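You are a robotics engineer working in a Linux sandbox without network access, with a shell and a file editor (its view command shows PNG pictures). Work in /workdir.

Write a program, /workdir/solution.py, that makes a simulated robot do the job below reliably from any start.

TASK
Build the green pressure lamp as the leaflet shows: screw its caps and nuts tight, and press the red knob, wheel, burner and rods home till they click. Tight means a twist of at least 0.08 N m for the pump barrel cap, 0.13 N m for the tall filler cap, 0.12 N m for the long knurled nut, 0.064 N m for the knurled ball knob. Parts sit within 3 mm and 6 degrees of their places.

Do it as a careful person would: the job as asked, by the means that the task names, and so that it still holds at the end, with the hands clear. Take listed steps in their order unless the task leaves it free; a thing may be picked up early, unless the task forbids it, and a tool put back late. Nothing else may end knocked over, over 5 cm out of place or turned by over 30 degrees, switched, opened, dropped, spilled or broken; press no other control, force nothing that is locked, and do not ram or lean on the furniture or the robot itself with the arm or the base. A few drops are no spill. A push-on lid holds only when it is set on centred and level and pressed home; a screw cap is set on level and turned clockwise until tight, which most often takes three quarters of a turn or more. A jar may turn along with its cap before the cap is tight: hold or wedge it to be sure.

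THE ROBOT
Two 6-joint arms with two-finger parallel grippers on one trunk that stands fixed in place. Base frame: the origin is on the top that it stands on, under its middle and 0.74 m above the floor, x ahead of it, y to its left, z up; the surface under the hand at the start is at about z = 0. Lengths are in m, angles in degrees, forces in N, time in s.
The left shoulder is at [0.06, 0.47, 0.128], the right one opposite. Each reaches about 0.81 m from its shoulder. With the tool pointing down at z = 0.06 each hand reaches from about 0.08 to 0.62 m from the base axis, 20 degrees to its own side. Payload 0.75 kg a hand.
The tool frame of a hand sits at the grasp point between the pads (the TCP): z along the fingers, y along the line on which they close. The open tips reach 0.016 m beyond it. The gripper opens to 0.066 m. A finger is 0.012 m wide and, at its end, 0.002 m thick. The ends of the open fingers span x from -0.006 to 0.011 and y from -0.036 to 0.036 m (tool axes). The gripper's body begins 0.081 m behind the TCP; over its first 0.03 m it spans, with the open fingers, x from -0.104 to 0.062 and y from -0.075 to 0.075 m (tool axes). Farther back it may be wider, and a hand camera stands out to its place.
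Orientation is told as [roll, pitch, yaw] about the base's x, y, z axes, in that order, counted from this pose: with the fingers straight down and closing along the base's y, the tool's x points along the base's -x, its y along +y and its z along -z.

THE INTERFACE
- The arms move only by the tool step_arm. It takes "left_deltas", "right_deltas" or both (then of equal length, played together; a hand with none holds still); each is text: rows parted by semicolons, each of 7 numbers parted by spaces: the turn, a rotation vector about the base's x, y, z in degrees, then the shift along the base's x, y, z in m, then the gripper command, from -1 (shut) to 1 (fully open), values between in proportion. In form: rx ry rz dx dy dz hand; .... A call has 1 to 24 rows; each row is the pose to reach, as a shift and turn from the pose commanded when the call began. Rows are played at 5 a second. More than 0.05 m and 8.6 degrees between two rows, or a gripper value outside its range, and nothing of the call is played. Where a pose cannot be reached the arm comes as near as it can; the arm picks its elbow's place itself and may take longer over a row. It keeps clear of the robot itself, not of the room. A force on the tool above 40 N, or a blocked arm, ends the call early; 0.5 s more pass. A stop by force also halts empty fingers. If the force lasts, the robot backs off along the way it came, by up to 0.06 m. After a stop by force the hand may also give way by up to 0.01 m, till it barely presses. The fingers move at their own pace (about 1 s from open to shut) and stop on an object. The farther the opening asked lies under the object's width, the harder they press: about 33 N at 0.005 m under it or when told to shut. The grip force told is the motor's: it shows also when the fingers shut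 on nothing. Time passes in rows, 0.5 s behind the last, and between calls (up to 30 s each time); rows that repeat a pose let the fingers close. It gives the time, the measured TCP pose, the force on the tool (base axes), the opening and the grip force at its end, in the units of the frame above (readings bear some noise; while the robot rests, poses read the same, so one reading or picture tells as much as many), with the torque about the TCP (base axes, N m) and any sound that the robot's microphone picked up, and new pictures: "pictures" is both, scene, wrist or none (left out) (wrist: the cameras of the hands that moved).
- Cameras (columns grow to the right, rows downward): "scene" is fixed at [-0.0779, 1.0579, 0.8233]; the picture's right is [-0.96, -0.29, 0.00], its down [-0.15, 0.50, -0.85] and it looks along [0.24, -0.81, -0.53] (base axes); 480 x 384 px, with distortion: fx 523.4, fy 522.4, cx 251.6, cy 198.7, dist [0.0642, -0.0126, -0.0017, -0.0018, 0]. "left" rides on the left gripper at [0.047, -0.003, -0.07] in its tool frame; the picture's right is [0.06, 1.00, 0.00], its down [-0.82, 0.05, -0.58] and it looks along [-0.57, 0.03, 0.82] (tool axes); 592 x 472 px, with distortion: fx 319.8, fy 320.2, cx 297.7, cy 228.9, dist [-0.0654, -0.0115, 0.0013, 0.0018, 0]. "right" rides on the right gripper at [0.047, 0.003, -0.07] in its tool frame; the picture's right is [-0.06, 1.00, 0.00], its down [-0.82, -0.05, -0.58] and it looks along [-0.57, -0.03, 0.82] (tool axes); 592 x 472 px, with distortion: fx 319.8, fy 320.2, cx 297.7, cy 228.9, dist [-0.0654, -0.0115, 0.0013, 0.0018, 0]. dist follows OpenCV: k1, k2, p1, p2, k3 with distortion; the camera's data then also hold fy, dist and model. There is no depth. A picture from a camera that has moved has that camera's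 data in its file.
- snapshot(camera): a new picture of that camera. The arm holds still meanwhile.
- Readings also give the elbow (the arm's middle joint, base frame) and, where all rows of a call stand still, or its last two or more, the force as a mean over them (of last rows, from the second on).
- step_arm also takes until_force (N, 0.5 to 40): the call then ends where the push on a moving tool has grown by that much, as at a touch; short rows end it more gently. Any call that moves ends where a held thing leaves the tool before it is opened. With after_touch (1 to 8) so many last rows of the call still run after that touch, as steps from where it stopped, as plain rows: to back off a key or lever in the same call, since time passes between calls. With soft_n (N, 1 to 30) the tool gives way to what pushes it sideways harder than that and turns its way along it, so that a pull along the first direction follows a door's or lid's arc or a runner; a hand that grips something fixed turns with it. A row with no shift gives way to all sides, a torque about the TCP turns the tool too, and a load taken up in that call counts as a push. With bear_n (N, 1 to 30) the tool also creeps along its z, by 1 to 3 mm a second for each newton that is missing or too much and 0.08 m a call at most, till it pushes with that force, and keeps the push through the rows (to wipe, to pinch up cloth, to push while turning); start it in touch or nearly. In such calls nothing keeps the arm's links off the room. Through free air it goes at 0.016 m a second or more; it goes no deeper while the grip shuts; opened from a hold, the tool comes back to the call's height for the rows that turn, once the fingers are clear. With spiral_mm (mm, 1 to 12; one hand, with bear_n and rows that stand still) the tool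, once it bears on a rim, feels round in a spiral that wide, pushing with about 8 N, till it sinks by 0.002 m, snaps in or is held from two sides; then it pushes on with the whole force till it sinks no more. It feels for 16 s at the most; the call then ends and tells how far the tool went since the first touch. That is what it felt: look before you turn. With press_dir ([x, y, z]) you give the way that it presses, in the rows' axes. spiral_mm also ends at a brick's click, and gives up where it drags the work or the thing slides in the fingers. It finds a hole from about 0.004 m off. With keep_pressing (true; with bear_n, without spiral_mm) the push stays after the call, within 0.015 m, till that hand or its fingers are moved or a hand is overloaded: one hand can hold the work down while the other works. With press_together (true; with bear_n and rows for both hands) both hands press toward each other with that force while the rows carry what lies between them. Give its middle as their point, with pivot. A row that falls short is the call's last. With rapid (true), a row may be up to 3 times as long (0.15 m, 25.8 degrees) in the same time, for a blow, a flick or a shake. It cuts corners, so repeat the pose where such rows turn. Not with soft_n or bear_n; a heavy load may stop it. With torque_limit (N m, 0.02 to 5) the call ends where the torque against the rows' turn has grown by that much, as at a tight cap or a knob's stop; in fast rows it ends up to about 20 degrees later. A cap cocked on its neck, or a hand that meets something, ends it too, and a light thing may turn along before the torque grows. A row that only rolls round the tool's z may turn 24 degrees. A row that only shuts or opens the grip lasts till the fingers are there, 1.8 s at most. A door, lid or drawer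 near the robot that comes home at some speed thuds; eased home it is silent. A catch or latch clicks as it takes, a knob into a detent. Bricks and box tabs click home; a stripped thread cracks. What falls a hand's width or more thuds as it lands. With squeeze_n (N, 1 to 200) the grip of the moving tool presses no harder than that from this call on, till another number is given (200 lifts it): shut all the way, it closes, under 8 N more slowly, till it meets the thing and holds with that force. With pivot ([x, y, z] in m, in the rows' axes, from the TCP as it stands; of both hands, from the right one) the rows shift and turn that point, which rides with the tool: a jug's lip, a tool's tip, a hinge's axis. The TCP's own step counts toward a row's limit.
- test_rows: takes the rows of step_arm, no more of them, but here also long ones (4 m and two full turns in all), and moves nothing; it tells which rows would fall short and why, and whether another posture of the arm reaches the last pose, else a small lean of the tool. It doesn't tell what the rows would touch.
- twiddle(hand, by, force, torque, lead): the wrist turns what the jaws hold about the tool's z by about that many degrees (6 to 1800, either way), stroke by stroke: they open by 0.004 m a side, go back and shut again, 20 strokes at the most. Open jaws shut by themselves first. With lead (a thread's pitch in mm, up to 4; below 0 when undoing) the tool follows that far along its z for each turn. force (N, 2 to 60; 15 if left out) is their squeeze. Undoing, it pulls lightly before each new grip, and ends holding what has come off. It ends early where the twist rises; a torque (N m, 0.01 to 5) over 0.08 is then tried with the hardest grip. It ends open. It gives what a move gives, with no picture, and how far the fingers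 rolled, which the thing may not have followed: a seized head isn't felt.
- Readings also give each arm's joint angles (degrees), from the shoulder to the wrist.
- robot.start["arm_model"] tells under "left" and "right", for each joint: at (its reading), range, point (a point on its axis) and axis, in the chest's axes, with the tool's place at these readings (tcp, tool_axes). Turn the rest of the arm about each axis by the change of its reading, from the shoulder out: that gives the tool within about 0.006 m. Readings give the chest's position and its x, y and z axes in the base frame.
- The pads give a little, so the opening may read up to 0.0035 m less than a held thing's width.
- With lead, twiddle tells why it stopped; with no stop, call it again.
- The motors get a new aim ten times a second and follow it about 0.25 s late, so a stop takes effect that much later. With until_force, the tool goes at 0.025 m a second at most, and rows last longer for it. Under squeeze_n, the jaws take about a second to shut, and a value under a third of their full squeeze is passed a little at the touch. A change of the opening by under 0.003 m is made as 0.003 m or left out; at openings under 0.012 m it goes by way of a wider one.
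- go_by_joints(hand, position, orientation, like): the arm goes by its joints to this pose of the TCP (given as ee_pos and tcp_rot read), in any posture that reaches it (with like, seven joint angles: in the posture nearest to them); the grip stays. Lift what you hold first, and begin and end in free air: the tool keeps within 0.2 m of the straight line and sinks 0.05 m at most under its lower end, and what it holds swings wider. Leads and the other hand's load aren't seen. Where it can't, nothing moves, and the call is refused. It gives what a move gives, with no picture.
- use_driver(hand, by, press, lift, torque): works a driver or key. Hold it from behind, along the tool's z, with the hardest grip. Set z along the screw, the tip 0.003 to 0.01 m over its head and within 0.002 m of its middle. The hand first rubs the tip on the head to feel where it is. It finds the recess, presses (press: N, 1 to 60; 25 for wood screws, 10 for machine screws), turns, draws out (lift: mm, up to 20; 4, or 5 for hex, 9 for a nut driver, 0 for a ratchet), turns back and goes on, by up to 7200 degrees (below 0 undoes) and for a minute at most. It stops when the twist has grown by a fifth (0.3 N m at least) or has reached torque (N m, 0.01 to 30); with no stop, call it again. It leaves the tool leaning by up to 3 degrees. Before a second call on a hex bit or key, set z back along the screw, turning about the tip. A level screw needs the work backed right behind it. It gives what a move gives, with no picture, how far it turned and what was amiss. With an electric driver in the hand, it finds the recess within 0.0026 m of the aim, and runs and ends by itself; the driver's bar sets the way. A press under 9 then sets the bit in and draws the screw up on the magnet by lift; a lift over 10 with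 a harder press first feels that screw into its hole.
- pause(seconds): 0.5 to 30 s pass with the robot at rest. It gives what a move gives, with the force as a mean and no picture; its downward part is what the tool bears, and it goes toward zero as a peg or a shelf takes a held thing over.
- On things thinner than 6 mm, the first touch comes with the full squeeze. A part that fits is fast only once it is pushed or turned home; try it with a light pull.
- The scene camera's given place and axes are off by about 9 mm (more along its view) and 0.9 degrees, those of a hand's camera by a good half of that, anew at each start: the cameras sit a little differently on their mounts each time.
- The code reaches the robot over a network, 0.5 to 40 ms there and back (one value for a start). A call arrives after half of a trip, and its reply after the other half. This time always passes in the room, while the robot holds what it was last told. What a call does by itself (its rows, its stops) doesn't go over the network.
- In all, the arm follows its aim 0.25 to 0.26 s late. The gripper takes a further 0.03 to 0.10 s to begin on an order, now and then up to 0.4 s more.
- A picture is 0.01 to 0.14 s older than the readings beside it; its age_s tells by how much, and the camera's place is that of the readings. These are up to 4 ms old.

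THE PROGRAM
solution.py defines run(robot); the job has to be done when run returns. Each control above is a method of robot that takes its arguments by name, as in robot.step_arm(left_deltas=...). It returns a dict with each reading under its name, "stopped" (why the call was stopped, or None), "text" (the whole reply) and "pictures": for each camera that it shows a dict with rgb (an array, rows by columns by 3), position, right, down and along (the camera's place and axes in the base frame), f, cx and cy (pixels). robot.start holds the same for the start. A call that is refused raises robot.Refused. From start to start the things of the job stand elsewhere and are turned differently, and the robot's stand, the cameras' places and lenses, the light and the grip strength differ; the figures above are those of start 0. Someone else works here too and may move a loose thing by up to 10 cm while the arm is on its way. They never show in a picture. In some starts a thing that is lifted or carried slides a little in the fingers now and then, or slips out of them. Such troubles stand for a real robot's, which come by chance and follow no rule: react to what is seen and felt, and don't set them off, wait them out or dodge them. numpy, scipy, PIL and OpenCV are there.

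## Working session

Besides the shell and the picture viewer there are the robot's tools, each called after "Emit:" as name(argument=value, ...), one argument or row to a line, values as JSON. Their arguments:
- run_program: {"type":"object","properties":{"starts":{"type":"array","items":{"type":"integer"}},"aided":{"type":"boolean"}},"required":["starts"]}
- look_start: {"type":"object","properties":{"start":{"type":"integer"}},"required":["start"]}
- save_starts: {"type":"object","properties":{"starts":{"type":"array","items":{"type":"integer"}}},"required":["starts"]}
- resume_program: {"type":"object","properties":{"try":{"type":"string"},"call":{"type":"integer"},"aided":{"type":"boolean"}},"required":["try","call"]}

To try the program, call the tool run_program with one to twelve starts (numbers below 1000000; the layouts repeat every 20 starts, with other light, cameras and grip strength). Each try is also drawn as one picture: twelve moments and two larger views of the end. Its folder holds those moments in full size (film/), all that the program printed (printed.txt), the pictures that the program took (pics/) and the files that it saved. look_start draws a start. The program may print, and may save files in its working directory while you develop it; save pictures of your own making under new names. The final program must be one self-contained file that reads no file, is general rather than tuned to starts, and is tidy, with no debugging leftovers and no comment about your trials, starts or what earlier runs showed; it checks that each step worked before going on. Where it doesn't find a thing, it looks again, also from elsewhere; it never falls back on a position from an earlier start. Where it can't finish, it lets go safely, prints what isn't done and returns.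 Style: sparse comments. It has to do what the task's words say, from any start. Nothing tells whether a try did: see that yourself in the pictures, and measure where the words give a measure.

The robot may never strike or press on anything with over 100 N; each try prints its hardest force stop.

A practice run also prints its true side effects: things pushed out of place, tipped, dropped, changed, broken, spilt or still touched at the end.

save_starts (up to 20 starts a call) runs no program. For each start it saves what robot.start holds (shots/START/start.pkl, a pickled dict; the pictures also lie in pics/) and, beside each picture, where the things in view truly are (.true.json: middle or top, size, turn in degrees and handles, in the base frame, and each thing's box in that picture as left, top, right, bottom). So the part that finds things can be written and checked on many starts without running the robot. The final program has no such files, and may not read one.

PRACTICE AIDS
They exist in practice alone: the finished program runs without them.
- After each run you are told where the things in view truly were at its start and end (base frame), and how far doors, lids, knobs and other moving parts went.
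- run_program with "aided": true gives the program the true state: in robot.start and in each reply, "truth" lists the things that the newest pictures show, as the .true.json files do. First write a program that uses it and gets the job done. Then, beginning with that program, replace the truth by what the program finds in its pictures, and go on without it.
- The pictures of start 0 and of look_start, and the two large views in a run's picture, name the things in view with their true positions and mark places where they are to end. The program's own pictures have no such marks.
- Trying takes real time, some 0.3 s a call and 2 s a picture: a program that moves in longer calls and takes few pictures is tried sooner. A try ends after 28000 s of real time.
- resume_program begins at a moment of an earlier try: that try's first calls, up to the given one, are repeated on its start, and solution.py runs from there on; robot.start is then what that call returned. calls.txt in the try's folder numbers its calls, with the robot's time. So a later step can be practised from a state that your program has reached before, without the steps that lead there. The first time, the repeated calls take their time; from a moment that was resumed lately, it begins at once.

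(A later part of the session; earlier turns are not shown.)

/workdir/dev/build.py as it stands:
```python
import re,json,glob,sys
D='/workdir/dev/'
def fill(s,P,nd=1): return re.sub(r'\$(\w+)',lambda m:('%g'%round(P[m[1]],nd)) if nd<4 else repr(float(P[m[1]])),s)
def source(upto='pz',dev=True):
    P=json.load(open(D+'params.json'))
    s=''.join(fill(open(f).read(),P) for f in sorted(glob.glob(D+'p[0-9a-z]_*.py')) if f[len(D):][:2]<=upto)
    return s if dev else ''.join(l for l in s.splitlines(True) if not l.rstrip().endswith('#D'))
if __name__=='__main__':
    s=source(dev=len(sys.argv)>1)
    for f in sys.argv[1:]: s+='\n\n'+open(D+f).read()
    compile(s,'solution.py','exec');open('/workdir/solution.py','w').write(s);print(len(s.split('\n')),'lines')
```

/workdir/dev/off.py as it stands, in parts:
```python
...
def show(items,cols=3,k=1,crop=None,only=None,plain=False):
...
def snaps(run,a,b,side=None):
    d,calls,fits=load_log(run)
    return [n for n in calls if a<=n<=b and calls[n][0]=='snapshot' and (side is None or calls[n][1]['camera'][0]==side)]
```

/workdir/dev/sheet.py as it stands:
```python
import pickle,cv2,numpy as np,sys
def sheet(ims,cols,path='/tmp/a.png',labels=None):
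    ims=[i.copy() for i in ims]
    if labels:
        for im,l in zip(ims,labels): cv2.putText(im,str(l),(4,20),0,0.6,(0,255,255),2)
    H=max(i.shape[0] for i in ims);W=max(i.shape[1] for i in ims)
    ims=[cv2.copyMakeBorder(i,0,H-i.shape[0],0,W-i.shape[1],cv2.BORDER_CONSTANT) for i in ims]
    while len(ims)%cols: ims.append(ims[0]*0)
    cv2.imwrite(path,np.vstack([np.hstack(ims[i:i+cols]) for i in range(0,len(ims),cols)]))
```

```bash
cd /workdir/dev && R=015 /tmp/seg 48 "plate" | cut -c1-220 | head -70
```

```text
639/651   plan plate left to tank (0.0 0.0 110.2|0.0 0.0 0.0) cost 1.8 = 0.7 + 1.1 lean -20 turn 75>75 [ -60.   23.   77.  -17.   68. -116.] total 1.8
639/651   watch 54 best 0.77 own 0.05 far 0.17
642/660   fit l642 22 0.23 [632] cam 1.3 
642/660   fit l642 8 0.00 [] cam 0.0 
642/660   fit l642 22 0.23 [637] cam 1.5 
642/660   fit l642 22 0.23 [637] cam 1.7 
642/660   fit l642 22 0.23 [640] cam 1.7 
642/660   fit l642 22 0.23 [641] cam 1.8 
642/660   fit l642 22 0.23 [640] cam 1.8 
642/660   fit l642 22 0.23 [640] cam 1.8 
642/660   fit l642 ['plate'] 0.19 [692] cam 0.5 plate 0.7
642/660   fit l642 ['plate'] 0.19 [697] cam 0.1 plate 1.3
642/660   fit l642 ['plate'] 0.19 [697] cam 0.0 plate 1.3
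642/660 TROUBLE the plate is not where it was 
647/669   fit l647 21 0.42 [1038] cam 0.6 
647/669   fit l647 8 0.58 [250] cam 0.4 tank 2.1 plunger 2.1 knob 2.1 strainer 2.0 wheel 2.0 pump cap 2.1 filler cap 2.0 collar 2.0
647/669   fit l647 21 0.42 [1030] cam 0.6 tank 1.5 plunger 1.5 knob 1.5 strainer 1.5 wheel 1.6 pump cap 1.5 filler cap 1.5 collar 1.5
649/673   fit l649 21 0.34 [658] cam 0.5 
649/673   fit l649 8 0.44 [84] cam 0.1 tank 0.6 strainer 1.1 wheel 1.0 filler cap 1.1 collar 0.6
649/673   fit l649 21 0.35 [657] cam 0.9 tank 0.8 plunger 0.8 knob 0.8 strainer 0.7 wheel 0.8 pump cap 0.8 filler cap 0.7 collar 0.8
649/673   fit l649 21 0.35 [658] cam 0.9 tank 0.9 plunger 0.9 knob 0.9 strainer 1.0 wheel 1.1 pump cap 0.9 filler cap 1.0 collar 0.9
649/673   fit l649 21 0.34 [658] cam 1.0 tank 1.1 plunger 1.1 knob 1.1 strainer 1.2 wheel 1.4 pump cap 1.1 filler cap 1.2 collar 1.1
649/673   fit l649 21 0.33 [658] cam 0.9 tank 1.2 plunger 1.2 knob 1.2 strainer 1.3 wheel 1.5 pump cap 1.2 filler cap 1.3 collar 1.2
649/673   fit l649 21 0.33 [658] cam 0.9 tank 1.2 plunger 1.2 knob 1.2 strainer 1.3 wheel 1.5 pump cap 1.2 filler cap 1.3 collar 1.2
649/673   fit l649 21 0.33 [658] cam 1.0 tank 1.2 plunger 1.2 knob 1.2 strainer 1.3 wheel 1.5 pump cap 1.2 filler cap 1.3 collar 1.2
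651/676   fit l651 21 0.34 [551] cam 0.3 
651/676   fit l651 8 0.47 [47] cam 0.2 tank 1.5 plunger 2.0 knob 2.0 strainer 1.4 wheel 0.7 pump cap 2.0 filler cap 1.4 collar 1.4
651/676   fit l651 21 0.35 [550] cam 0.3 plunger 0.5 knob 0.5 pump cap 0.5
651/676   fit l651 21 0.35 [551] cam 0.6 tank 1.2 plunger 1.2 knob 1.2 strainer 1.3 wheel 0.6 pump cap 1.2 filler cap 1.3 collar 1.1
651/676   fit l651 21 0.34 [551] cam 0.9 tank 1.6 plunger 1.6 knob 1.6 strainer 1.8 wheel 0.9 pump cap 1.6 filler cap 1.8 collar 1.6
651/676   fit l651 21 0.34 [551] cam 1.2 tank 1.7 plunger 1.7 knob 1.7 strainer 2.0 wheel 0.9 pump cap 1.7 filler cap 2.0 collar 1.7
651/676   fit l651 21 0.34 [551] cam 1.2 tank 1.7 plunger 1.7 knob 1.7 strainer 2.0 wheel 0.9 pump cap 1.7 filler cap 2.0 collar 1.7
651/676   fit l651 21 0.34 [551] cam 1.3 tank 1.7 plunger 1.7 knob 1.7 strainer 2.1 wheel 0.9 pump cap 1.7 filler cap 2.1 collar 1.7
651/676   find plate 0.06 (110.1 174.9 24.7|-179.8 -0.5 0.7) plate -0.17 (110.1 174.8 21.9|-0.0 0.4 -0.0) plate -0.17 (110.1 174.8 21.9|-0.0 0.4 -0.0)
653/686   fit l653 21 0.37 [507] cam 0.3 
653/686   fit l653 8 0.47 [102] cam 0.2 tank 0.8 strainer 1.2 wheel 1.0 filler cap 1.2 collar 0.8
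653/686   fit l653 21 0.37 [506] cam 0.3 tank 1.2 plunger 1.2 knob 1.2 strainer 1.1 wheel 1.2 pump cap 1.2 filler cap 1.1 collar 1.1
653/686   inspect plate [0.45] [307.] [0.12] (110.2 174.6 24.6|-180.0 -0.1 0.7)
655/690   fit r655 21 0.62 [586] cam 0.5 
655/690   inspect plate [0.56] [612.] [0.23] (110.2 174.5 24.6|-179.7 -0.4 0.5)
655/690 TROUBLE no grasp serves for the plate 
659/694   fit l659 21 0.35 [405] cam 0.1 
659/694   fit l659 8 0.41 [81] cam 0.2 tank 1.8 plunger 1.9 knob 1.9 strainer 2.0 wheel 2.4 pump cap 1.9 filler cap 2.0 collar 1.8
659/694   fit l659 21 0.35 [404] cam 0.2 plunger 0.8 knob 0.8 wheel 0.8 pump cap 0.8
659/694   fit l659 21 0.35 [405] cam 0.5 
659/694   fit l659 21 0.35 [405] cam 0.7 tank 0.7 plunger 0.7 knob 0.7 strainer 0.6 wheel 0.7 pump cap 0.7 filler cap 0.6 collar 0.7
659/694   fit l659 21 0.35 [405] cam 0.9 tank 1.8 plunger 2.0 knob 2.0 strainer 1.7 wheel 2.1 pump cap 2.0 filler cap 1.7 collar 1.8
659/694   fit l659 21 0.35 [405] cam 0.9 tank 1.8 plunger 2.0 knob 2.0 strainer 1.7 wheel 2.1 pump cap 2.0 filler cap 1.7 collar 1.8
659/694   fit l659 21 0.34 [405] cam 1.0 tank 2.3 plunger 2.7 knob 2.7 strainer 2.2 wheel 3.1 pump cap 2.7 filler cap 2.2 collar 2.2
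659/694   inspect plate [0.45] [307.] [0.12] (110.0 174.4 24.6|-180.0 -0.1 0.6)
661/696   fit r661 21 0.62 [562] cam 0.2 
661/696   inspect plate [0.57] [607.] [0.24] (110.0 174.5 24.7|-179.8 -0.2 0.5)
661/696 TROUBLE no grasp serves for the plate 
665/700   fit l665 21 0.36 [449] cam 0.2 
665/700   fit l665 8 0.45 [88] cam 0.3 tank 2.3 plunger 2.5 knob 2.5 strainer 2.3 wheel 3.0 pump cap 2.5 filler cap 2.3 collar 2.3
665/700   fit l665 21 0.36 [448] cam 0.6 strainer 0.7 filler cap 0.7
665/700   fit l665 21 0.36 [449] cam 0.5 
665/700   fit l665 21 0.36 [449] cam 0.9 tank 1.7 plunger 1.7 knob 1.7 strainer 1.7 wheel 1.7 pump cap 1.7 filler cap 1.7 collar 1.7
665/700   fit l665 21 0.36 [449] cam 1.7 tank 3.2 plunger 3.2 knob 3.2 strainer 3.2 wheel 3.4 pump cap 3.2 filler cap 3.2 collar 3.1
665/700   fit l665 21 0.36 [449] cam 1.7 tank 3.2 plunger 3.2 knob 3.2 strainer 3.2 wheel 3.4 pump cap 3.2 filler cap 3.2 collar 3.1
665/700   fit l665 21 0.35 [449] cam 1.9 tank 3.5 plunger 3.6 knob 3.6 strainer 3.6 wheel 4.1 pump cap 3.6 filler cap 3.6 collar 3.5
665/700   inspect plate [0.46] [301.] [0.13] (110.4 174.4 24.6|180.0 0.1 -0.6)
667/701   fit r667 21 0.62 [563] cam 0.1 
667/701   inspect plate [0.55] [608.] [0.22] (110.2 174.5 24.7|-179.9 -0.4 0.4)
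667/701 TROUBLE no grasp serves for the plate 
671/705   fit l671 21 0.37 [421] cam 0.1 
671/705   fit l671 8 0.43 [77] cam 0.2 tank 1.3 plunger 1.3 knob 1.3 strainer 1.4 wheel 1.7 pump cap 1.3 filler cap 1.4 collar 1.3
671/705   fit l671 21 0.37 [421] cam 0.2 tank 0.6 plunger 0.8 knob 0.8 strainer 0.5 wheel 0.8 pump cap 0.8 filler cap 0.5 collar 0.6
671/705   inspect plate [0.47] [297.] [0.14] (110.2 174.5 24.4|-180.0 -0.1 0.6)
673/706   fit r673 21 0.62 [577] cam 0.1 
```

```bash
cd /workdir/dev && cat > /tmp/v.py <<'E'
from off import *
show([('015_start48',[642,647,655]),('015_start41',snaps('015_start41',600,700,'l')[:0])],cols=3,k=1,plain=True)
E
OMP_NUM_THREADS=1 PYTHONPATH=$PYTHONPATH:. python /tmp/v.py
```

```text
(no output)
```

View /tmp/a.png

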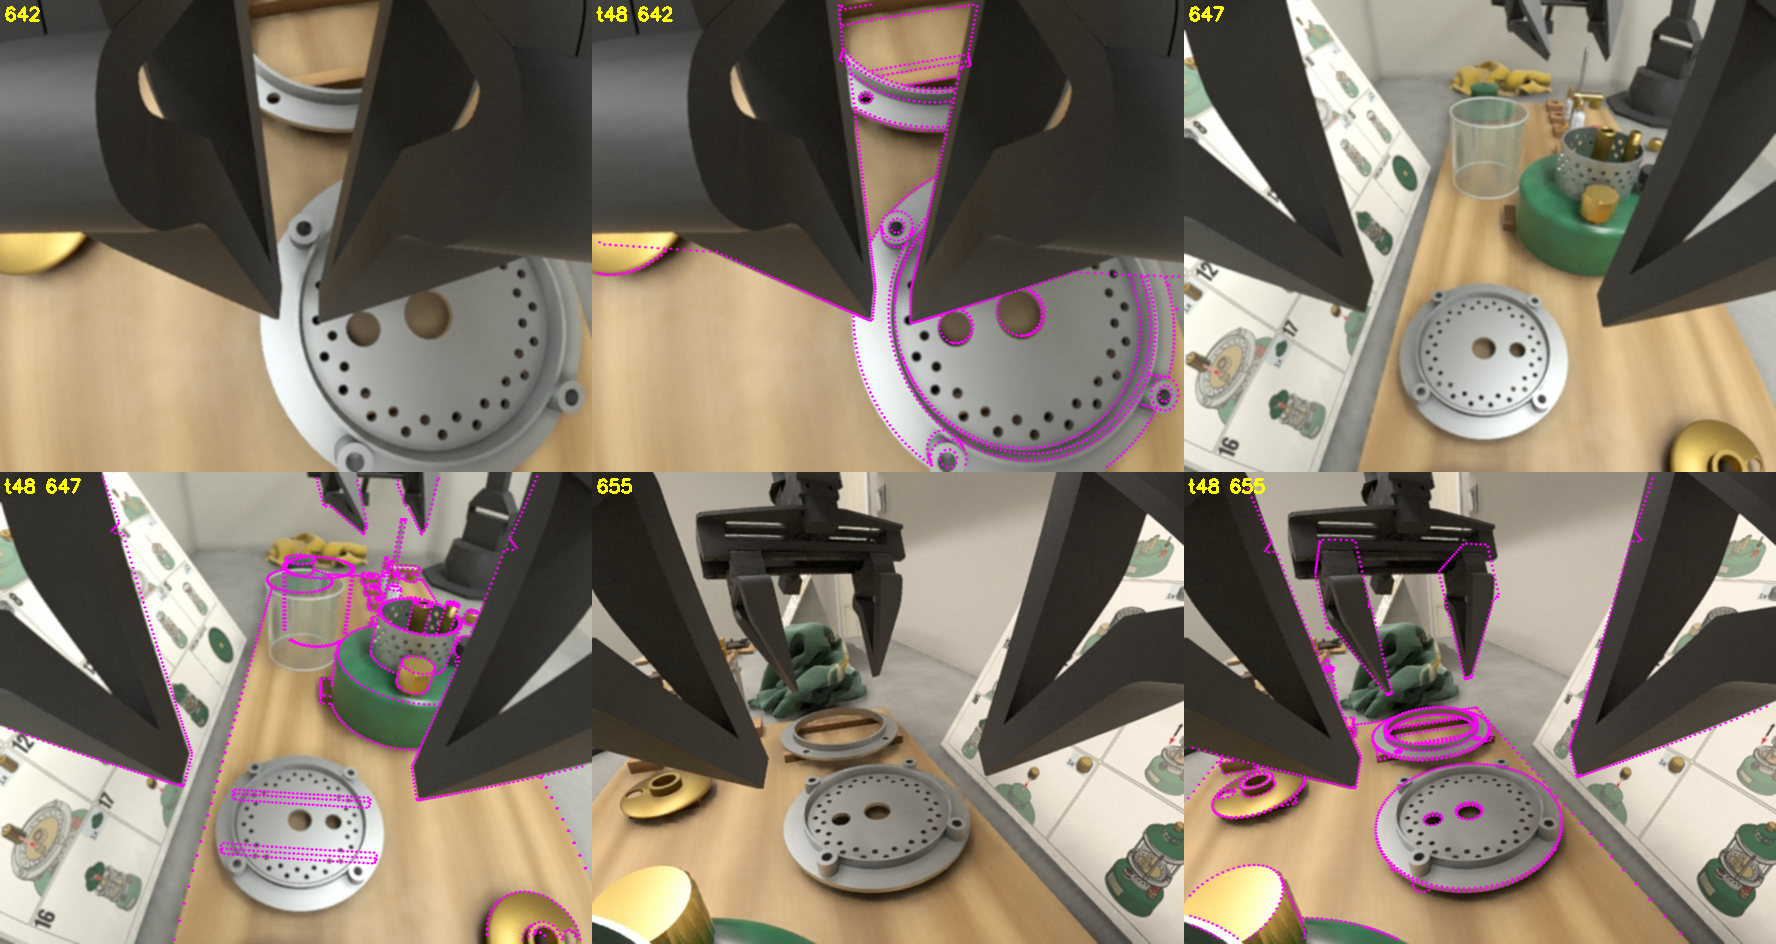

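```bash
cd /workdir/dev && for s in 40 41 42 43 44 45 46 49 50 53 54; do echo "== $s"; grep -E "RESULT (rod|burner|globe|ring|hood|ball)|TROUBLE|>> .*(force|thud|left)" /workdir/runs/015_start$s/out.txt | grep -v "torque" | cut -c1-170; done
```

```text
== 40
1122/1100 RESULT burner True 100s (-0.1 -0.1 113.6|-0.4 -0.1 -1.5) ['heard: snap']
1196/1182 RESULT rod 1 True 83s (42.3 -42.0 113.1|-0.0 -0.1 150.3) ['heard: snap']
1309/1285 RESULT rod 2 True 103s (-41.9 -43.0 113.0|-0.2 0.3 74.6) ['heard: snap']
1384/1353 RESULT rod 3 True 68s (41.6 42.3 113.0|0.3 0.0 59.7) ['heard: snap']
1458/1426 RESULT rod 4 True 73s (-42.2 40.8 113.6|-0.6 0.2 60.9) ['heard: snap']
1558/1520 RESULT globe True 94s (0.2 -1.2 113.1|-0.2 -0.1 -13.0) []
1630/1583 RESULT ring True 63s (-0.6 -1.2 198.1|0.1 -0.0 -89.3) []
1723/1670 TROUBLE the right arm cannot reach that far 
1730/1681 TROUBLE the hood is not where it was 
1830/1875 TROUBLE the hood is nowhere to be seen 
1930/2070 TROUBLE the hood is nowhere to be seen 
2030/2266 TROUBLE the hood is nowhere to be seen 
2130/2461 TROUBLE the hood is nowhere to be seen 
2132/2464 RESULT hood False 881s lost []
== 41
1087/1104 RESULT burner True 75s (0.2 0.7 114.8|0.3 -0.0 0.3) ['heard: snap']
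1210/1216 RESULT rod 1 True 112s (41.9 -41.9 113.4|-0.1 0.0 60.2) ['heard: snap']
1327/1326 RESULT rod 2 True 110s (-42.1 -41.7 113.1|-0.1 0.0 88.9) ['heard: snap']
1399/1392 RESULT rod 3 True 66s (42.3 42.3 113.1|0.0 -0.1 89.3) ['heard: snap']
1466/1450 RESULT rod 4 True 58s (-42.1 42.1 113.4|-0.1 -0.1 59.7) ['heard: snap']
1560/1534 RESULT globe True 85s (0.1 -1.2 113.1|-0.3 -0.1 59.1) []
1636/1606 RESULT ring True 71s (-1.2 -1.1 198.0|0.2 0.1 -90.0) []
1707/1674 RESULT hood True 68s (0.2 -0.1 205.9|-0.1 -0.1 136.5) []
2028/2140 RESULT ball True 466s (-0.1 -0.7 259.3|0.7 -0.1 -13.6) []
== 42
215/247 TROUBLE the knob is not where it was 
1108/1139 RESULT burner True 124s (0.4 0.8 113.6|0.2 -0.1 0.8) ['heard: snap']
1228/1251 RESULT rod 1 True 113s (43.2 -42.4 113.1|-0.2 0.1 59.3) ['heard: snap']
1346/1368 RESULT rod 2 True 117s (-41.0 -42.7 113.2|0.0 -0.1 74.1) ['heard: snap']
1421/1436 RESULT rod 3 True 68s (42.6 41.8 113.1|0.1 -0.0 60.6) ['heard: snap']
1487/1496 RESULT rod 4 True 60s (-41.5 41.1 113.4|-0.1 -0.0 59.8) ['heard: snap']
1578/1582 RESULT globe True 86s (1.2 -1.2 112.9|-0.4 0.1 59.9) []
1593/1602    >> step_arm stopped in row 7 (left hand): the held thing left the tool; the commanded pose is now the measured one stopped in row 7 (left hand): the held thi
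1593/1602 TROUBLE the left arm was stopped 
1668/1698 RESULT ring True 116s (1.2 -0.1 198.1|-0.3 -0.1 -89.7) []
1737/1763 RESULT hood True 65s (0.1 0.2 205.7|0.0 -0.0 2.4) []
1746/1776 TROUBLE the fingers do not get round the ball 
1763/1801 TROUBLE the fingers do not get round the ball 
2135/2316 RESULT ball True 553s (0.2 0.3 260.5|0.4 0.1 -105.6) ['heard: pop']
== 43
1133/1182 RESULT burner True 93s (-0.1 0.7 113.7|0.1 -0.2 0.9) ['heard: snap']
1245/1300 RESULT rod 1 True 118s (40.8 -42.9 112.8|0.0 -0.2 105.4) ['heard: snap']
1322/1378 TROUBLE the rod 2 does not click 
1355/1419    >> step_arm stopped in row 1 (right hand): the force on the tool passed its limit at 40 N (the readings are from after the stop); the commanded pose is now t
1361/1423 TROUBLE the rod 2 does not click 
1434/1493 RESULT rod 2 True 194s (-43.2 -41.6 112.7|-0.1 -0.1 59.7) ['heard: snap']
1510/1577 RESULT rod 3 True 84s (42.5 41.1 113.2|0.2 -0.3 91.8) ['heard: snap']
1574/1642 RESULT rod 4 True 65s (-41.5 42.5 113.0|-0.1 -0.1 121.3) ['heard: snap']
1646/1711 TROUBLE the globe has slipped out 
1652/1724    >> step_arm stopped in row 21 (right hand): the force on the tool passed its limit at 40 N (the readings are from after the stop); the commanded pose is now 
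1658/1733    >> step_arm stopped in row 7 (right hand): the force on the tool passed its limit at 44 N (the readings are from after the stop); the commanded pose is now t
1664/1746    >> step_arm stopped in row 7 (right hand): the force on the tool passed its limit at 41 N (the readings are from after the stop); the commanded pose is now t
1690/1816    >> step_arm stopped in row 13 (right hand): the force on the tool passed its limit at 44 N (the readings are from after the stop); the commanded pose is now 
1755/2213 TROUBLE the globe is nowhere to be seen 
== 44
1100/1119 RESULT burner True 128s (0.5 1.2 113.7|0.4 -0.2 -0.7) ['heard: snap']
1209/1232 RESULT rod 1 True 114s (41.9 -43.1 113.3|0.0 0.2 119.0) ['heard: snap']
1333/1361 RESULT rod 2 True 128s (-42.4 -41.9 112.8|0.3 -0.1 104.6) ['heard: snap']
1409/1432 RESULT rod 3 True 71s (43.0 41.1 113.2|-0.2 -0.0 28.2) ['heard: snap']
1486/1504 RESULT rod 4 True 73s (-41.1 42.0 113.1|-0.0 -0.1 45.4) ['heard: snap']
1578/1591 RESULT globe True 86s (0.6 -1.2 113.3|-0.0 -0.2 74.3) []
1672/1703 TROUBLE no grasp serves for the ring 
1679/1727 TROUBLE no grasp serves for the ring 
1685/1741 TROUBLE no grasp serves for the ring 
1691/1754 TROUBLE no grasp serves for the ring 
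1693/1760 RESULT ring False 170s (-44.9 165.5 4.9|1.8 -0.8 47.2) []
== 45
1119/1084 RESULT burner True 118s (-0.0 0.9 113.9|0.3 -0.1 -0.3) ['heard: snap']
1196/1158 TROUBLE the rod 1 does not click 
1202/1166 TROUBLE the rod 1 is not where it was 
1229/1265 TROUBLE no grasp serves for the rod 1 
1235/1269 TROUBLE no grasp serves for the rod 1 
1241/1274 TROUBLE no grasp serves for the rod 1 
1243/1276 RESULT rod 1 False 191s (238.2 52.3 2.2|-68.9 -68.3 -70.1) []
== 46
1122/1124 RESULT burner True 130s (0.3 1.1 113.9|0.4 -0.0 -1.5) ['heard: snap']
1169/1178    >> step_arm None heard: thud
1177/1197 TROUBLE the rod 1 is not where it was 
1202/1291 TROUBLE no grasp serves for the rod 1 
1208/1295 TROUBLE no grasp serves for the rod 1 
1214/1298 TROUBLE no grasp serves for the rod 1 
1220/1302 TROUBLE no grasp serves for the rod 1 
1222/1304 RESULT rod 1 False 179s (224.2 155.6 7.5|72.2 -68.6 70.9) ['heard: thud']
== 49
1171/1164 RESULT burner True 128s (0.1 0.8 114.8|0.4 0.0 -0.8) ['heard: snap']
1294/1286    >> step_arm stopped in row 1 (right hand): the force on the tool passed its limit at 40 N (the readings are from after the stop); the commanded pose is now t
1298/1289 TROUBLE the rod 1 does not click 
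1326/1319 RESULT rod 1 True 154s (42.5 -43.0 113.2|-0.6 0.2 27.1) ['heard: snap']
1398/1390 RESULT rod 2 True 72s (-41.1 -43.1 113.1|-0.4 0.1 75.0) ['heard: snap']
1472/1460 RESULT rod 3 True 70s (42.7 41.7 113.2|-0.3 -0.0 60.2) ['heard: snap']
1539/1530 RESULT rod 4 True 70s (-42.0 41.6 113.0|0.5 0.1 76.1) ['heard: snap']
1638/1618 RESULT globe True 88s (0.6 -1.2 113.5|0.3 0.0 -14.7) []
1712/1688 RESULT ring True 70s (0.4 -0.6 198.2|0.1 -0.1 -89.4) []
1731/1716    >> step_arm stopped in row 11 (right hand): the held thing left the tool; the commanded pose is now the measured one heard: thud|stops so far: 1, the hardest
1731/1716 TROUBLE the right arm was stopped on its way 
1818/1808 RESULT hood True 120s (0.7 -0.1 206.3|-0.0 -0.2 150.0) ['heard: thud']
1917/1884 TROUBLE the ball does not go on 
2041/1985 TROUBLE the ball does not go on 
2166/2087 TROUBLE the ball does not go on 
2288/2189 TROUBLE the ball does not go on 
2296/2199    >> step_arm None heard: thud|stops so far: 1, the hardest at 40 N
2302/2206 TROUBLE the ball is not where it was 
2326/2254 TROUBLE the ball is not where it was 
2328/2256 RESULT ball False 448s lost ['heard: thud']
== 50
1153/1142 RESULT burner True 135s (-0.2 0.9 113.5|0.5 -0.0 0.0) ['heard: snap']
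1224/1215 RESULT rod 1 True 73s (42.8 -40.8 113.0|-0.1 -0.2 -0.1) ['heard: snap']
1255/1262    >> step_arm stopped in row 3 (left hand): the force on the tool passed its limit at 41 N (the readings are from after the stop); the commanded pose is now th
1255/1262 TROUBLE the left arm was stopped 
1336/1366 TROUBLE the rod 2 is not where it was 
1361/1422 TROUBLE the rod 2 is not where it was 
1375/1466 TROUBLE no grasp serves for the rod 2 
1382/1482 TROUBLE no grasp serves for the rod 2 
1389/1492 TROUBLE no grasp serves for the rod 2 
1391/1495 RESULT rod 2 False 280s (60.0 302.8 30.6|131.2 -2.7 120.9) []
== 53
340/374 TROUBLE the wheel is not where it was 
1052/1092 RESULT burner True 93s (-0.4 -1.1 114.8|0.6 -0.2 2.0) ['heard: snap']
1170/1218 RESULT rod 1 True 126s (42.5 -41.4 113.1|0.2 -0.5 151.3) ['heard: snap']
1290/1349 RESULT rod 2 True 131s (-41.3 -41.7 112.6|0.0 -0.3 90.3) ['heard: snap']
1363/1420 RESULT rod 3 True 70s (42.9 42.0 113.3|-0.3 -0.2 74.5) ['heard: snap']
1444/1500 RESULT rod 4 True 80s (-41.5 41.6 113.2|-0.2 -0.1 73.5) ['heard: snap']
1539/1592 RESULT globe True 92s (1.2 -1.2 113.4|0.4 -0.4 2.2) []
1618/1665 RESULT ring True 73s (0.6 -1.2 198.3|0.3 -0.1 -89.8) ['heard: pop', 'heard: snap']
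1693/1736 RESULT hood True 71s (-0.9 -1.2 206.2|-0.1 -0.2 0.5) []
2055/2196 RESULT ball True 459s (0.7 -0.2 259.5|2.0 -0.6 -74.6) []
== 54
1082/1078 RESULT burner True 89s (0.2 0.5 113.3|0.0 -0.1 1.4) ['heard: snap']
1210/1206 RESULT rod 1 True 128s (42.2 -41.5 113.1|-0.1 -0.0 104.9) ['heard: snap']
1218/1221    >> step_arm stopped in row 5 (left hand): the force on the tool passed its limit at 45 N (the readings are from after the stop); the commanded pose is now th
1218/1221 TROUBLE the left arm was stopped 
1346/1341 RESULT rod 2 True 135s (-42.0 -43.0 112.7|-0.1 0.0 88.1) ['heard: snap']
1411/1401 RESULT rod 3 True 60s (41.0 43.2 113.2|0.4 -0.2 60.4) ['heard: snap']
1483/1467 RESULT rod 4 True 66s (-42.9 41.2 112.7|-0.3 0.1 44.8) ['heard: snap']
1585/1561 RESULT globe True 94s (0.4 -1.2 113.1|-0.6 -1.3 74.7) []
1660/1632 RESULT ring True 70s (-1.1 -0.4 198.1|0.3 -0.1 -89.6) []
1737/1701 RESULT hood True 69s (-1.2 -0.7 206.2|0.3 0.2 -29.4) []
2021/2122    >> step_arm stopped in row 7 (right hand): the held thing left the tool; the commanded pose is now the measured one stops so far: 1, the hardest at 45 N|stop
2100/2233    >> step_arm stopped in row 1 (right hand): the held thing left the tool; the commanded pose is now the measured one stops so far: 1, the hardest at 45 N|stop
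2125/2256 RESULT ball True 555s (0.2 -0.1 259.8|2.1 -1.0 -104.4) ['heard: pop']
```

```bash
cd /workdir/dev && R=015 /tmp/seg 45 "rod 1" | grep -v -E "creep|  fit" | cut -c1-200 | head -50; echo; R=015 /tmp/seg 46 "rod 1" | grep -v -E "creep|  fit" | cut -c1-200 | head -32
```

```text
1119/1084   plan rod 1 left to tank (42.0 -42.0 114.0|0.0 0.0 0.0) cost 5.6 = 1.9 + 3.7 lean -50 turn 285>75 [ -51.   39.   50.  -43.   73. -107.] total 5.6
1119/1084   watch 59 best 1.92 own 0.16 far 0.16
1132/1101    at grasp (-2.3 0.4 1.4|0.2 -0.2 0.0)
1133/1102    gripped opening 6.1 [-0.5  0.6  5.7]
1136/1104    observe rod 1 True (7.1 385.0 59.0|-0.3 0.1 -0.1) local (-49.7 0.1 56.2|82.4 107.4 38.3)
1140/1112    observe rod 1 True (31.9 -50.1 153.9|-0.3 -0.6 140.5) local (-49.8 -0.3 54.7|82.2 107.1 39.0)
1145/1114    observe rod 1 True (30.9 -51.7 143.1|0.1 0.4 140.4) local (-49.6 -0.3 54.8|82.3 107.2 38.9)
1150/1117    observe rod 1 True (30.6 -52.1 138.1|0.6 -0.7 140.5) local (-49.6 -0.3 54.8|82.3 107.2 38.9)
1154/1120    gate 0 (30.1 -50.5 135.1|1.1 -1.4 140.0) off [-0.39  0.85 -0.05]
1160/1126    down (30.4 -52.5 126.8|1.1 -1.2 138.8) short 0.7 [ 0.7 -3.7 10.7]
1165/1129    observe rod 1 True (30.3 -51.6 129.0|1.7 -5.5 138.1) local (41.7 -43.5 116.8|2.0 -5.7 147.7)
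1167/1131   inspect rod 1 [0.64 0.42] [122. 121.] [0.38 0.09] (30.4 -49.9 127.4|2.4 -8.3 138.0)
1169/1134   inspect rod 1 [0.65 0.51] [224. 218.] [0.38 0.18] (30.4 -50.7 126.9|2.0 -7.2 138.0)
1169/1134   hold left cost 6.8 lean -60 turn 300 angle 0 [ -51.6    29.53   66.36  -50.34   55.3  -106.88]
1169/1134   hold right cost 1.7 lean 10 turn 285 angle 0 [51.68 16.43 67.9   3.76 86.24 -9.33]
1169/1134   watch 52 best 2.80 own 0.22 far 0.20
1179/1146    at grasp (0.3 0.0 1.3|-0.4 0.1 -0.0)
1180/1147    gripped opening 3.4 [3.8 5.  0.5]
1186/1151      press 6 [-0.83 -0.65 -0.35] [-2.1 -1.8  9.3] [-0.09  0.58  0.43 -0.15  0.13 -0.13] []
1187/1152      press 9 [-1.14 -1.41 -0.55] [-0.4 -1.4 12.4] [-0.04  0.82  0.76 -0.27  0.2  -0.11] []
1188/1153      press 12 [-1.64 -2.45 -0.88] [ 0.5  1.6 15.4] [-0.04  1.14  0.92 -0.39  0.3  -0.06] []
1189/1153      press 15 [-2.09 -3.43 -1.26] [ 2.3  4.6 17.2] [-0.05  1.46  1.08 -0.5   0.51 -0.12] []
1190/1154      press 18 [-3.1  -5.17 -3.52] [ 6.9 11.2 28.4] [-0.03  1.8   0.89 -0.66  0.74 -0.05] []
1191/1155      press 21 [-3.9  -6.94 -3.89] [ 7.8 11.4 33.3] [-0.03  2.36  1.01 -0.71  1.06 -0.1 ] []
1196/1158    observe rod 1 False (40.5 -50.1 126.6|0.9 -2.3 143.7) local (42.4 -43.0 114.5|0.8 -2.4 147.7)
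1196/1158 TROUBLE the rod 1 does not click 
1200/1163   inspect rod 1 [0.27 0.23] [126. 121.] [-0.  -0.1] (36.2 -47.8 126.0|2.9 -5.9 143.6)
1202/1166   inspect rod 1 [0.31 0.3 ] [251. 242.] [ 0.04 -0.03] (37.1 -55.4 124.7|-0.3 1.0 143.6)
1202/1166 TROUBLE the rod 1 is not where it was 
1210/1177   find rod 1 0.03 (-16.7 78.2 123.6|26.1 82.4 -28.4) rod 1 0.00 (64.1 34.1 125.5|-114.3 23.0 115.3) rod 1 -0.04 (-15.1 64.6 126.6|19.0 85.3 -20.1)
1216/1205   find rod 1 0.01 (-45.0 71.0 128.0|47.3 77.5 -49.7) rod 1 -0.03 (-32.8 50.8 130.7|9.7 90.1 -9.6) rod 1 -0.04 (59.1 33.8 129.8|-121.8 6.5 126.3)
1224/1239   find rod 1 0.05 (238.3 51.6 4.1|-67.8 67.4 70.5) rod 1 0.04 (238.8 101.8 5.3|70.4 68.9 -70.0) rod 1 0.03 (238.0 124.1 7.5|71.0 70.7 -68.4)
1226/1258   inspect rod 1 [0.53 0.6 ] [112. 106.] [0.23 0.3 ] (239.1 144.3 5.7|70.1 68.0 -70.8)
1229/1265   inspect rod 1 [0.52 0.54] [206. 196.] [0.22 0.23] (239.1 144.9 5.7|70.3 69.1 -69.8)
1229/1265 TROUBLE no grasp serves for the rod 1 
1233/1268   inspect rod 1 [0.62 0.57] [106. 114.] [0.31 0.28] (240.0 143.8 3.9|66.0 -68.9 68.4)
1235/1269   inspect rod 1 [0.54 0.53] [196. 204.] [0.23 0.23] (239.3 144.8 5.1|68.2 -69.8 68.3)
1235/1269 TROUBLE no grasp serves for the rod 1 
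1239/1273   inspect rod 1 [0.54 0.54] [106. 114.] [0.23 0.24] (236.5 51.4 7.1|-73.3 -70.8 -69.1)
1241/1274   inspect rod 1 [0.49 0.52] [196. 204.] [0.18 0.23] (238.2 52.3 2.2|-68.9 -68.3 -70.1)
1241/1274 TROUBLE no grasp serves for the rod 1 
1243/1276 RESULT rod 1 False 191s (238.2 52.3 2.2|-68.9 -68.3 -70.1) []
1243/1276 CHECKPOINT rod 1
1245/1284 END wall 2145 cpu 181

1122/1124   plan rod 1 left to tank (42.0 -42.0 114.0|0.0 0.0 0.0) cost 6.1 = 2.6 + 3.6 lean -60 turn 285>75 [ -44.   40.   54.  -59.   63. -100.] total 6.1
1122/1124   watch 55 best 2.00 own 0.33 far 0.16
1135/1147    at grasp (-1.4 0.1 0.7|0.1 -0.0 -0.2)
1136/1148    gripped opening 4.8 [-1.4  0.4  1.8]
1139/1150    observe rod 1 True (6.1 384.0 58.6|-0.3 -0.2 -0.0) local (-58.7 0.5 44.5|76.0 98.9 44.1)
1143/1158    observe rod 1 True (42.5 -48.2 151.8|0.7 -0.7 148.5) local (-59.2 0.8 43.6|75.6 98.4 44.1)
1148/1161    observe rod 1 True (43.7 -48.5 144.3|-0.2 0.8 148.4) local (-58.8 0.8 43.7|75.8 98.7 44.0)
1153/1164    observe rod 1 True (42.4 -48.3 139.1|1.1 -0.2 148.3) local (-58.6 0.9 43.7|75.8 98.7 43.9)
1157/1167    gate 0 (43.5 -48.4 137.2|0.1 -0.7 147.9) off [ 0.41 -0.18  2.04]
1166/1174    down (43.6 -48.9 125.1|1.6 0.8 146.7) short -1.2 [ 3.9 -3.1 10.5]
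1169/1178    >> step_arm None heard: thud
1171/1178    observe rod 1 False (44.4 -48.0 125.2|1.6 0.9 146.9) local (44.1 -42.6 112.9|1.4 0.7 148.6)
1174/1186   inspect rod 1 [0.18 0.19] [129. 125.] [-0.09 -0.14] (39.4 -46.1 126.4|8.0 1.9 146.7)
1177/1197   inspect rod 1 [0.19 0.2 ] [248. 252.] [-0.08 -0.13] (40.5 -48.8 124.6|7.7 3.8 146.7)
1177/1197 TROUBLE the rod 1 is not where it was 
1185/1212   find rod 1 0.05 (48.7 42.1 130.5|-127.0 2.1 125.7) rod 1 -0.02 (-36.8 45.8 129.0|3.7 87.4 -3.8) rod 1 -0.06 (65.3 15.0 134.1|-122.3 15.4 117.2)
1191/1239   find rod 1 0.00 (53.4 30.6 134.7|114.8 21.2 -116.8) rod 1 -0.00 (59.9 30.3 128.6|-118.9 14.1 121.2) rod 1 -0.01 (5.3 385.2 9.0|1.1 1.0 -0.0)
1198/1269   find rod 1 0.09 (230.2 63.4 4.5|-70.3 65.3 73.6) rod 1 0.08 (230.6 50.8 4.6|-70.4 65.8 73.2) rod 1 0.07 (231.8 32.9 3.9|-70.2 65.3 73.6)
1200/1288   inspect rod 1 [0.56 0.61] [140. 138.] [0.27 0.31] (225.2 155.5 5.9|67.4 70.3 -67.6)
1202/1291   inspect rod 1 [0.56 0.57] [232. 232.] [0.26 0.27] (225.0 155.5 6.2|67.4 70.1 -67.7)
1202/1291 TROUBLE no grasp serves for the rod 1 
1206/1294   inspect rod 1 [0.64 0.56] [138. 144.] [0.33 0.26] (226.4 154.2 3.9|68.4 -67.1 71.2)
1208/1295   inspect rod 1 [0.59 0.55] [232. 232.] [0.29 0.25] (225.4 154.6 5.5|70.3 -67.8 71.1)
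1208/1295 TROUBLE no grasp serves for the rod 1 
1212/1297   inspect rod 1 [0.61 0.54] [136. 140.] [0.31 0.24] (226.7 153.7 3.5|69.9 -67.5 71.3)
1214/1298   inspect rod 1 [0.56 0.54] [232. 232.] [0.26 0.24] (224.6 155.4 7.4|72.2 -68.5 71.0)
1214/1298 TROUBLE no grasp serves for the rod 1 
1218/1301   inspect rod 1 [0.62 0.55] [136. 142.] [0.31 0.26] (226.0 154.0 4.3|69.5 -67.5 71.2)
1220/1302   inspect rod 1 [0.58 0.55] [232. 230.] [0.28 0.25] (224.2 155.6 7.5|72.2 -68.6 70.9)
1220/1302 TROUBLE no grasp serves for the rod 1 
1222/1304 RESULT rod 1 False 179s (224.2 155.6 7.5|72.2 -68.6 70.9) ['heard: thud']
1222/1304 CHECKPOINT rod 1
```

```bash
cd /workdir/dev && R=015 /tmp/seg 50 "rod 2" | grep -v -E "creep|  fit" | cut -c1-200 | head -22; echo; R=015 /tmp/seg 54 "rod 2" | grep -v -E "creep|  fit" | cut -c1-200 | head -12
```

```text
1224/1215   plan rod 2 left to tank (-42.0 -42.0 114.0|0.0 0.0 0.0) cost 6.5 = 0.5 + 5.9 lean -20 turn 30>150 [-74.  35.  44.  13.  87. 142.] total 6.5
1224/1215   watch 53 best 2.10 own 0.33 far 0.16
1235/1232    at grasp (-0.4 0.3 1.3|0.3 0.0 -0.3)
1236/1233    gripped opening 5.9 [-2.3 -0.5  2.3]
1239/1235    observe rod 2 True (-28.7 340.7 58.6|0.5 0.2 -0.1) local (-22.7 -0.5 73.7|-41.7 153.9 -7.4)
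1243/1244    observe rod 2 True (-43.4 -36.2 156.2|-1.4 -0.2 113.6) local (-21.5 -0.6 74.0|-41.9 154.9 -7.0)
1248/1251    observe rod 2 True (-45.3 -44.8 152.7|-5.1 1.2 113.7) local (-17.0 -0.1 77.0|-42.8 158.5 -6.2)
1253/1258    observe rod 2 True (-46.8 -40.9 152.2|-2.0 1.9 114.3) local (-15.2 0.6 77.0|-42.9 159.9 -6.4)
1255/1262    >> step_arm stopped in row 3 (left hand): the force on the tool passed its limit at 41 N (the readings are from after the stop); the commanded pose is now the measured one stops so far: 1
1255/1262 TROUBLE the left arm was stopped 
1256/1263    >> step_arm None stops so far: 1, the hardest at 41 N
1257/1264    >> step_arm None stops so far: 1, the hardest at 41 N
1257/1264   plan rod 2 left to tank (-42.0 42.0 114.0|0.0 0.0 0.0) cost 1.7 = 0.0 + 1.7 lean -170 turn 0>45 [ -60.   22.   65.  -10.   85. -129.] total 6.9
1257/1264   watch 51 best 2.57 own 0.26 far 0.26
1258/1271    >> step_arm None stops so far: 1, the hardest at 41 N
1259/1273    >> step_arm None stops so far: 1, the hardest at 41 N
1260/1279    >> step_arm None stops so far: 1, the hardest at 41 N
1261/1284    >> step_arm None stops so far: 1, the hardest at 41 N
1262/1285    >> go_by_joints None stops so far: 1, the hardest at 41 N
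1264/1285    observe rod 2 True (-40.5 46.7 166.2|0.2 0.7 37.9) local (-16.2 0.0 75.8|-42.6 159.0 -6.0)
1265/1288    >> step_arm None stops so far: 1, the hardest at 41 N
1266/1289    >> step_arm None stops so far: 1, the hardest at 41 N

1210/1206   plan rod 2 left to tank (-42.0 -42.0 114.0|0.0 0.0 0.0) cost 4.8 = 1.6 + 3.2 lean 50 turn 255>315 [-73.  26.  71.  26.  36. -34.] total 4.8
1210/1206   watch 52 best 1.91 own 0.33 far 0.16
1218/1221    >> step_arm stopped in row 5 (left hand): the force on the tool passed its limit at 45 N (the readings are from after the stop); the commanded pose is now the measured one stops so far: 1
1218/1221 TROUBLE the left arm was stopped 
1219/1222    >> step_arm None stops so far: 1, the hardest at 45 N
1220/1224    >> step_arm None stops so far: 1, the hardest at 45 N
1221/1224    >> step_arm None stops so far: 1, the hardest at 45 N
1222/1226    >> step_arm None stops so far: 1, the hardest at 45 N
1223/1227    >> go_by_joints None stops so far: 1, the hardest at 45 N
1224/1227   inspect rod 2 [0.6  0.68] [117.  92.] [0.36 0.3 ] (-31.0 336.8 12.1|-2.7 0.6 -0.1)
1225/1234    >> step_arm None stops so far: 1, the hardest at 45 N
1226/1234   inspect rod 2 [0.61 0.65] [219. 168.] [0.38 0.28] (-28.6 339.5 11.7|2.7 -3.8 -0.1)
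```

```bash
cd /workdir/dev && cat > /tmp/v.py <<'E'
from off import *
show([('015_start45',[1149,1150,1164,1165]),('015_start46',[1152,1153]),('015_start50',[1252,1253]),('015_start54',[snaps('015_start54',1210,1218)[-1]])],cols=3,k=1,only=['rod 1','rod 2','plate','finger'])
E
OMP_NUM_THREADS=1 PYTHONPATH=$PYTHONPATH:. python /tmp/v.py
```

```text
(no output)
```

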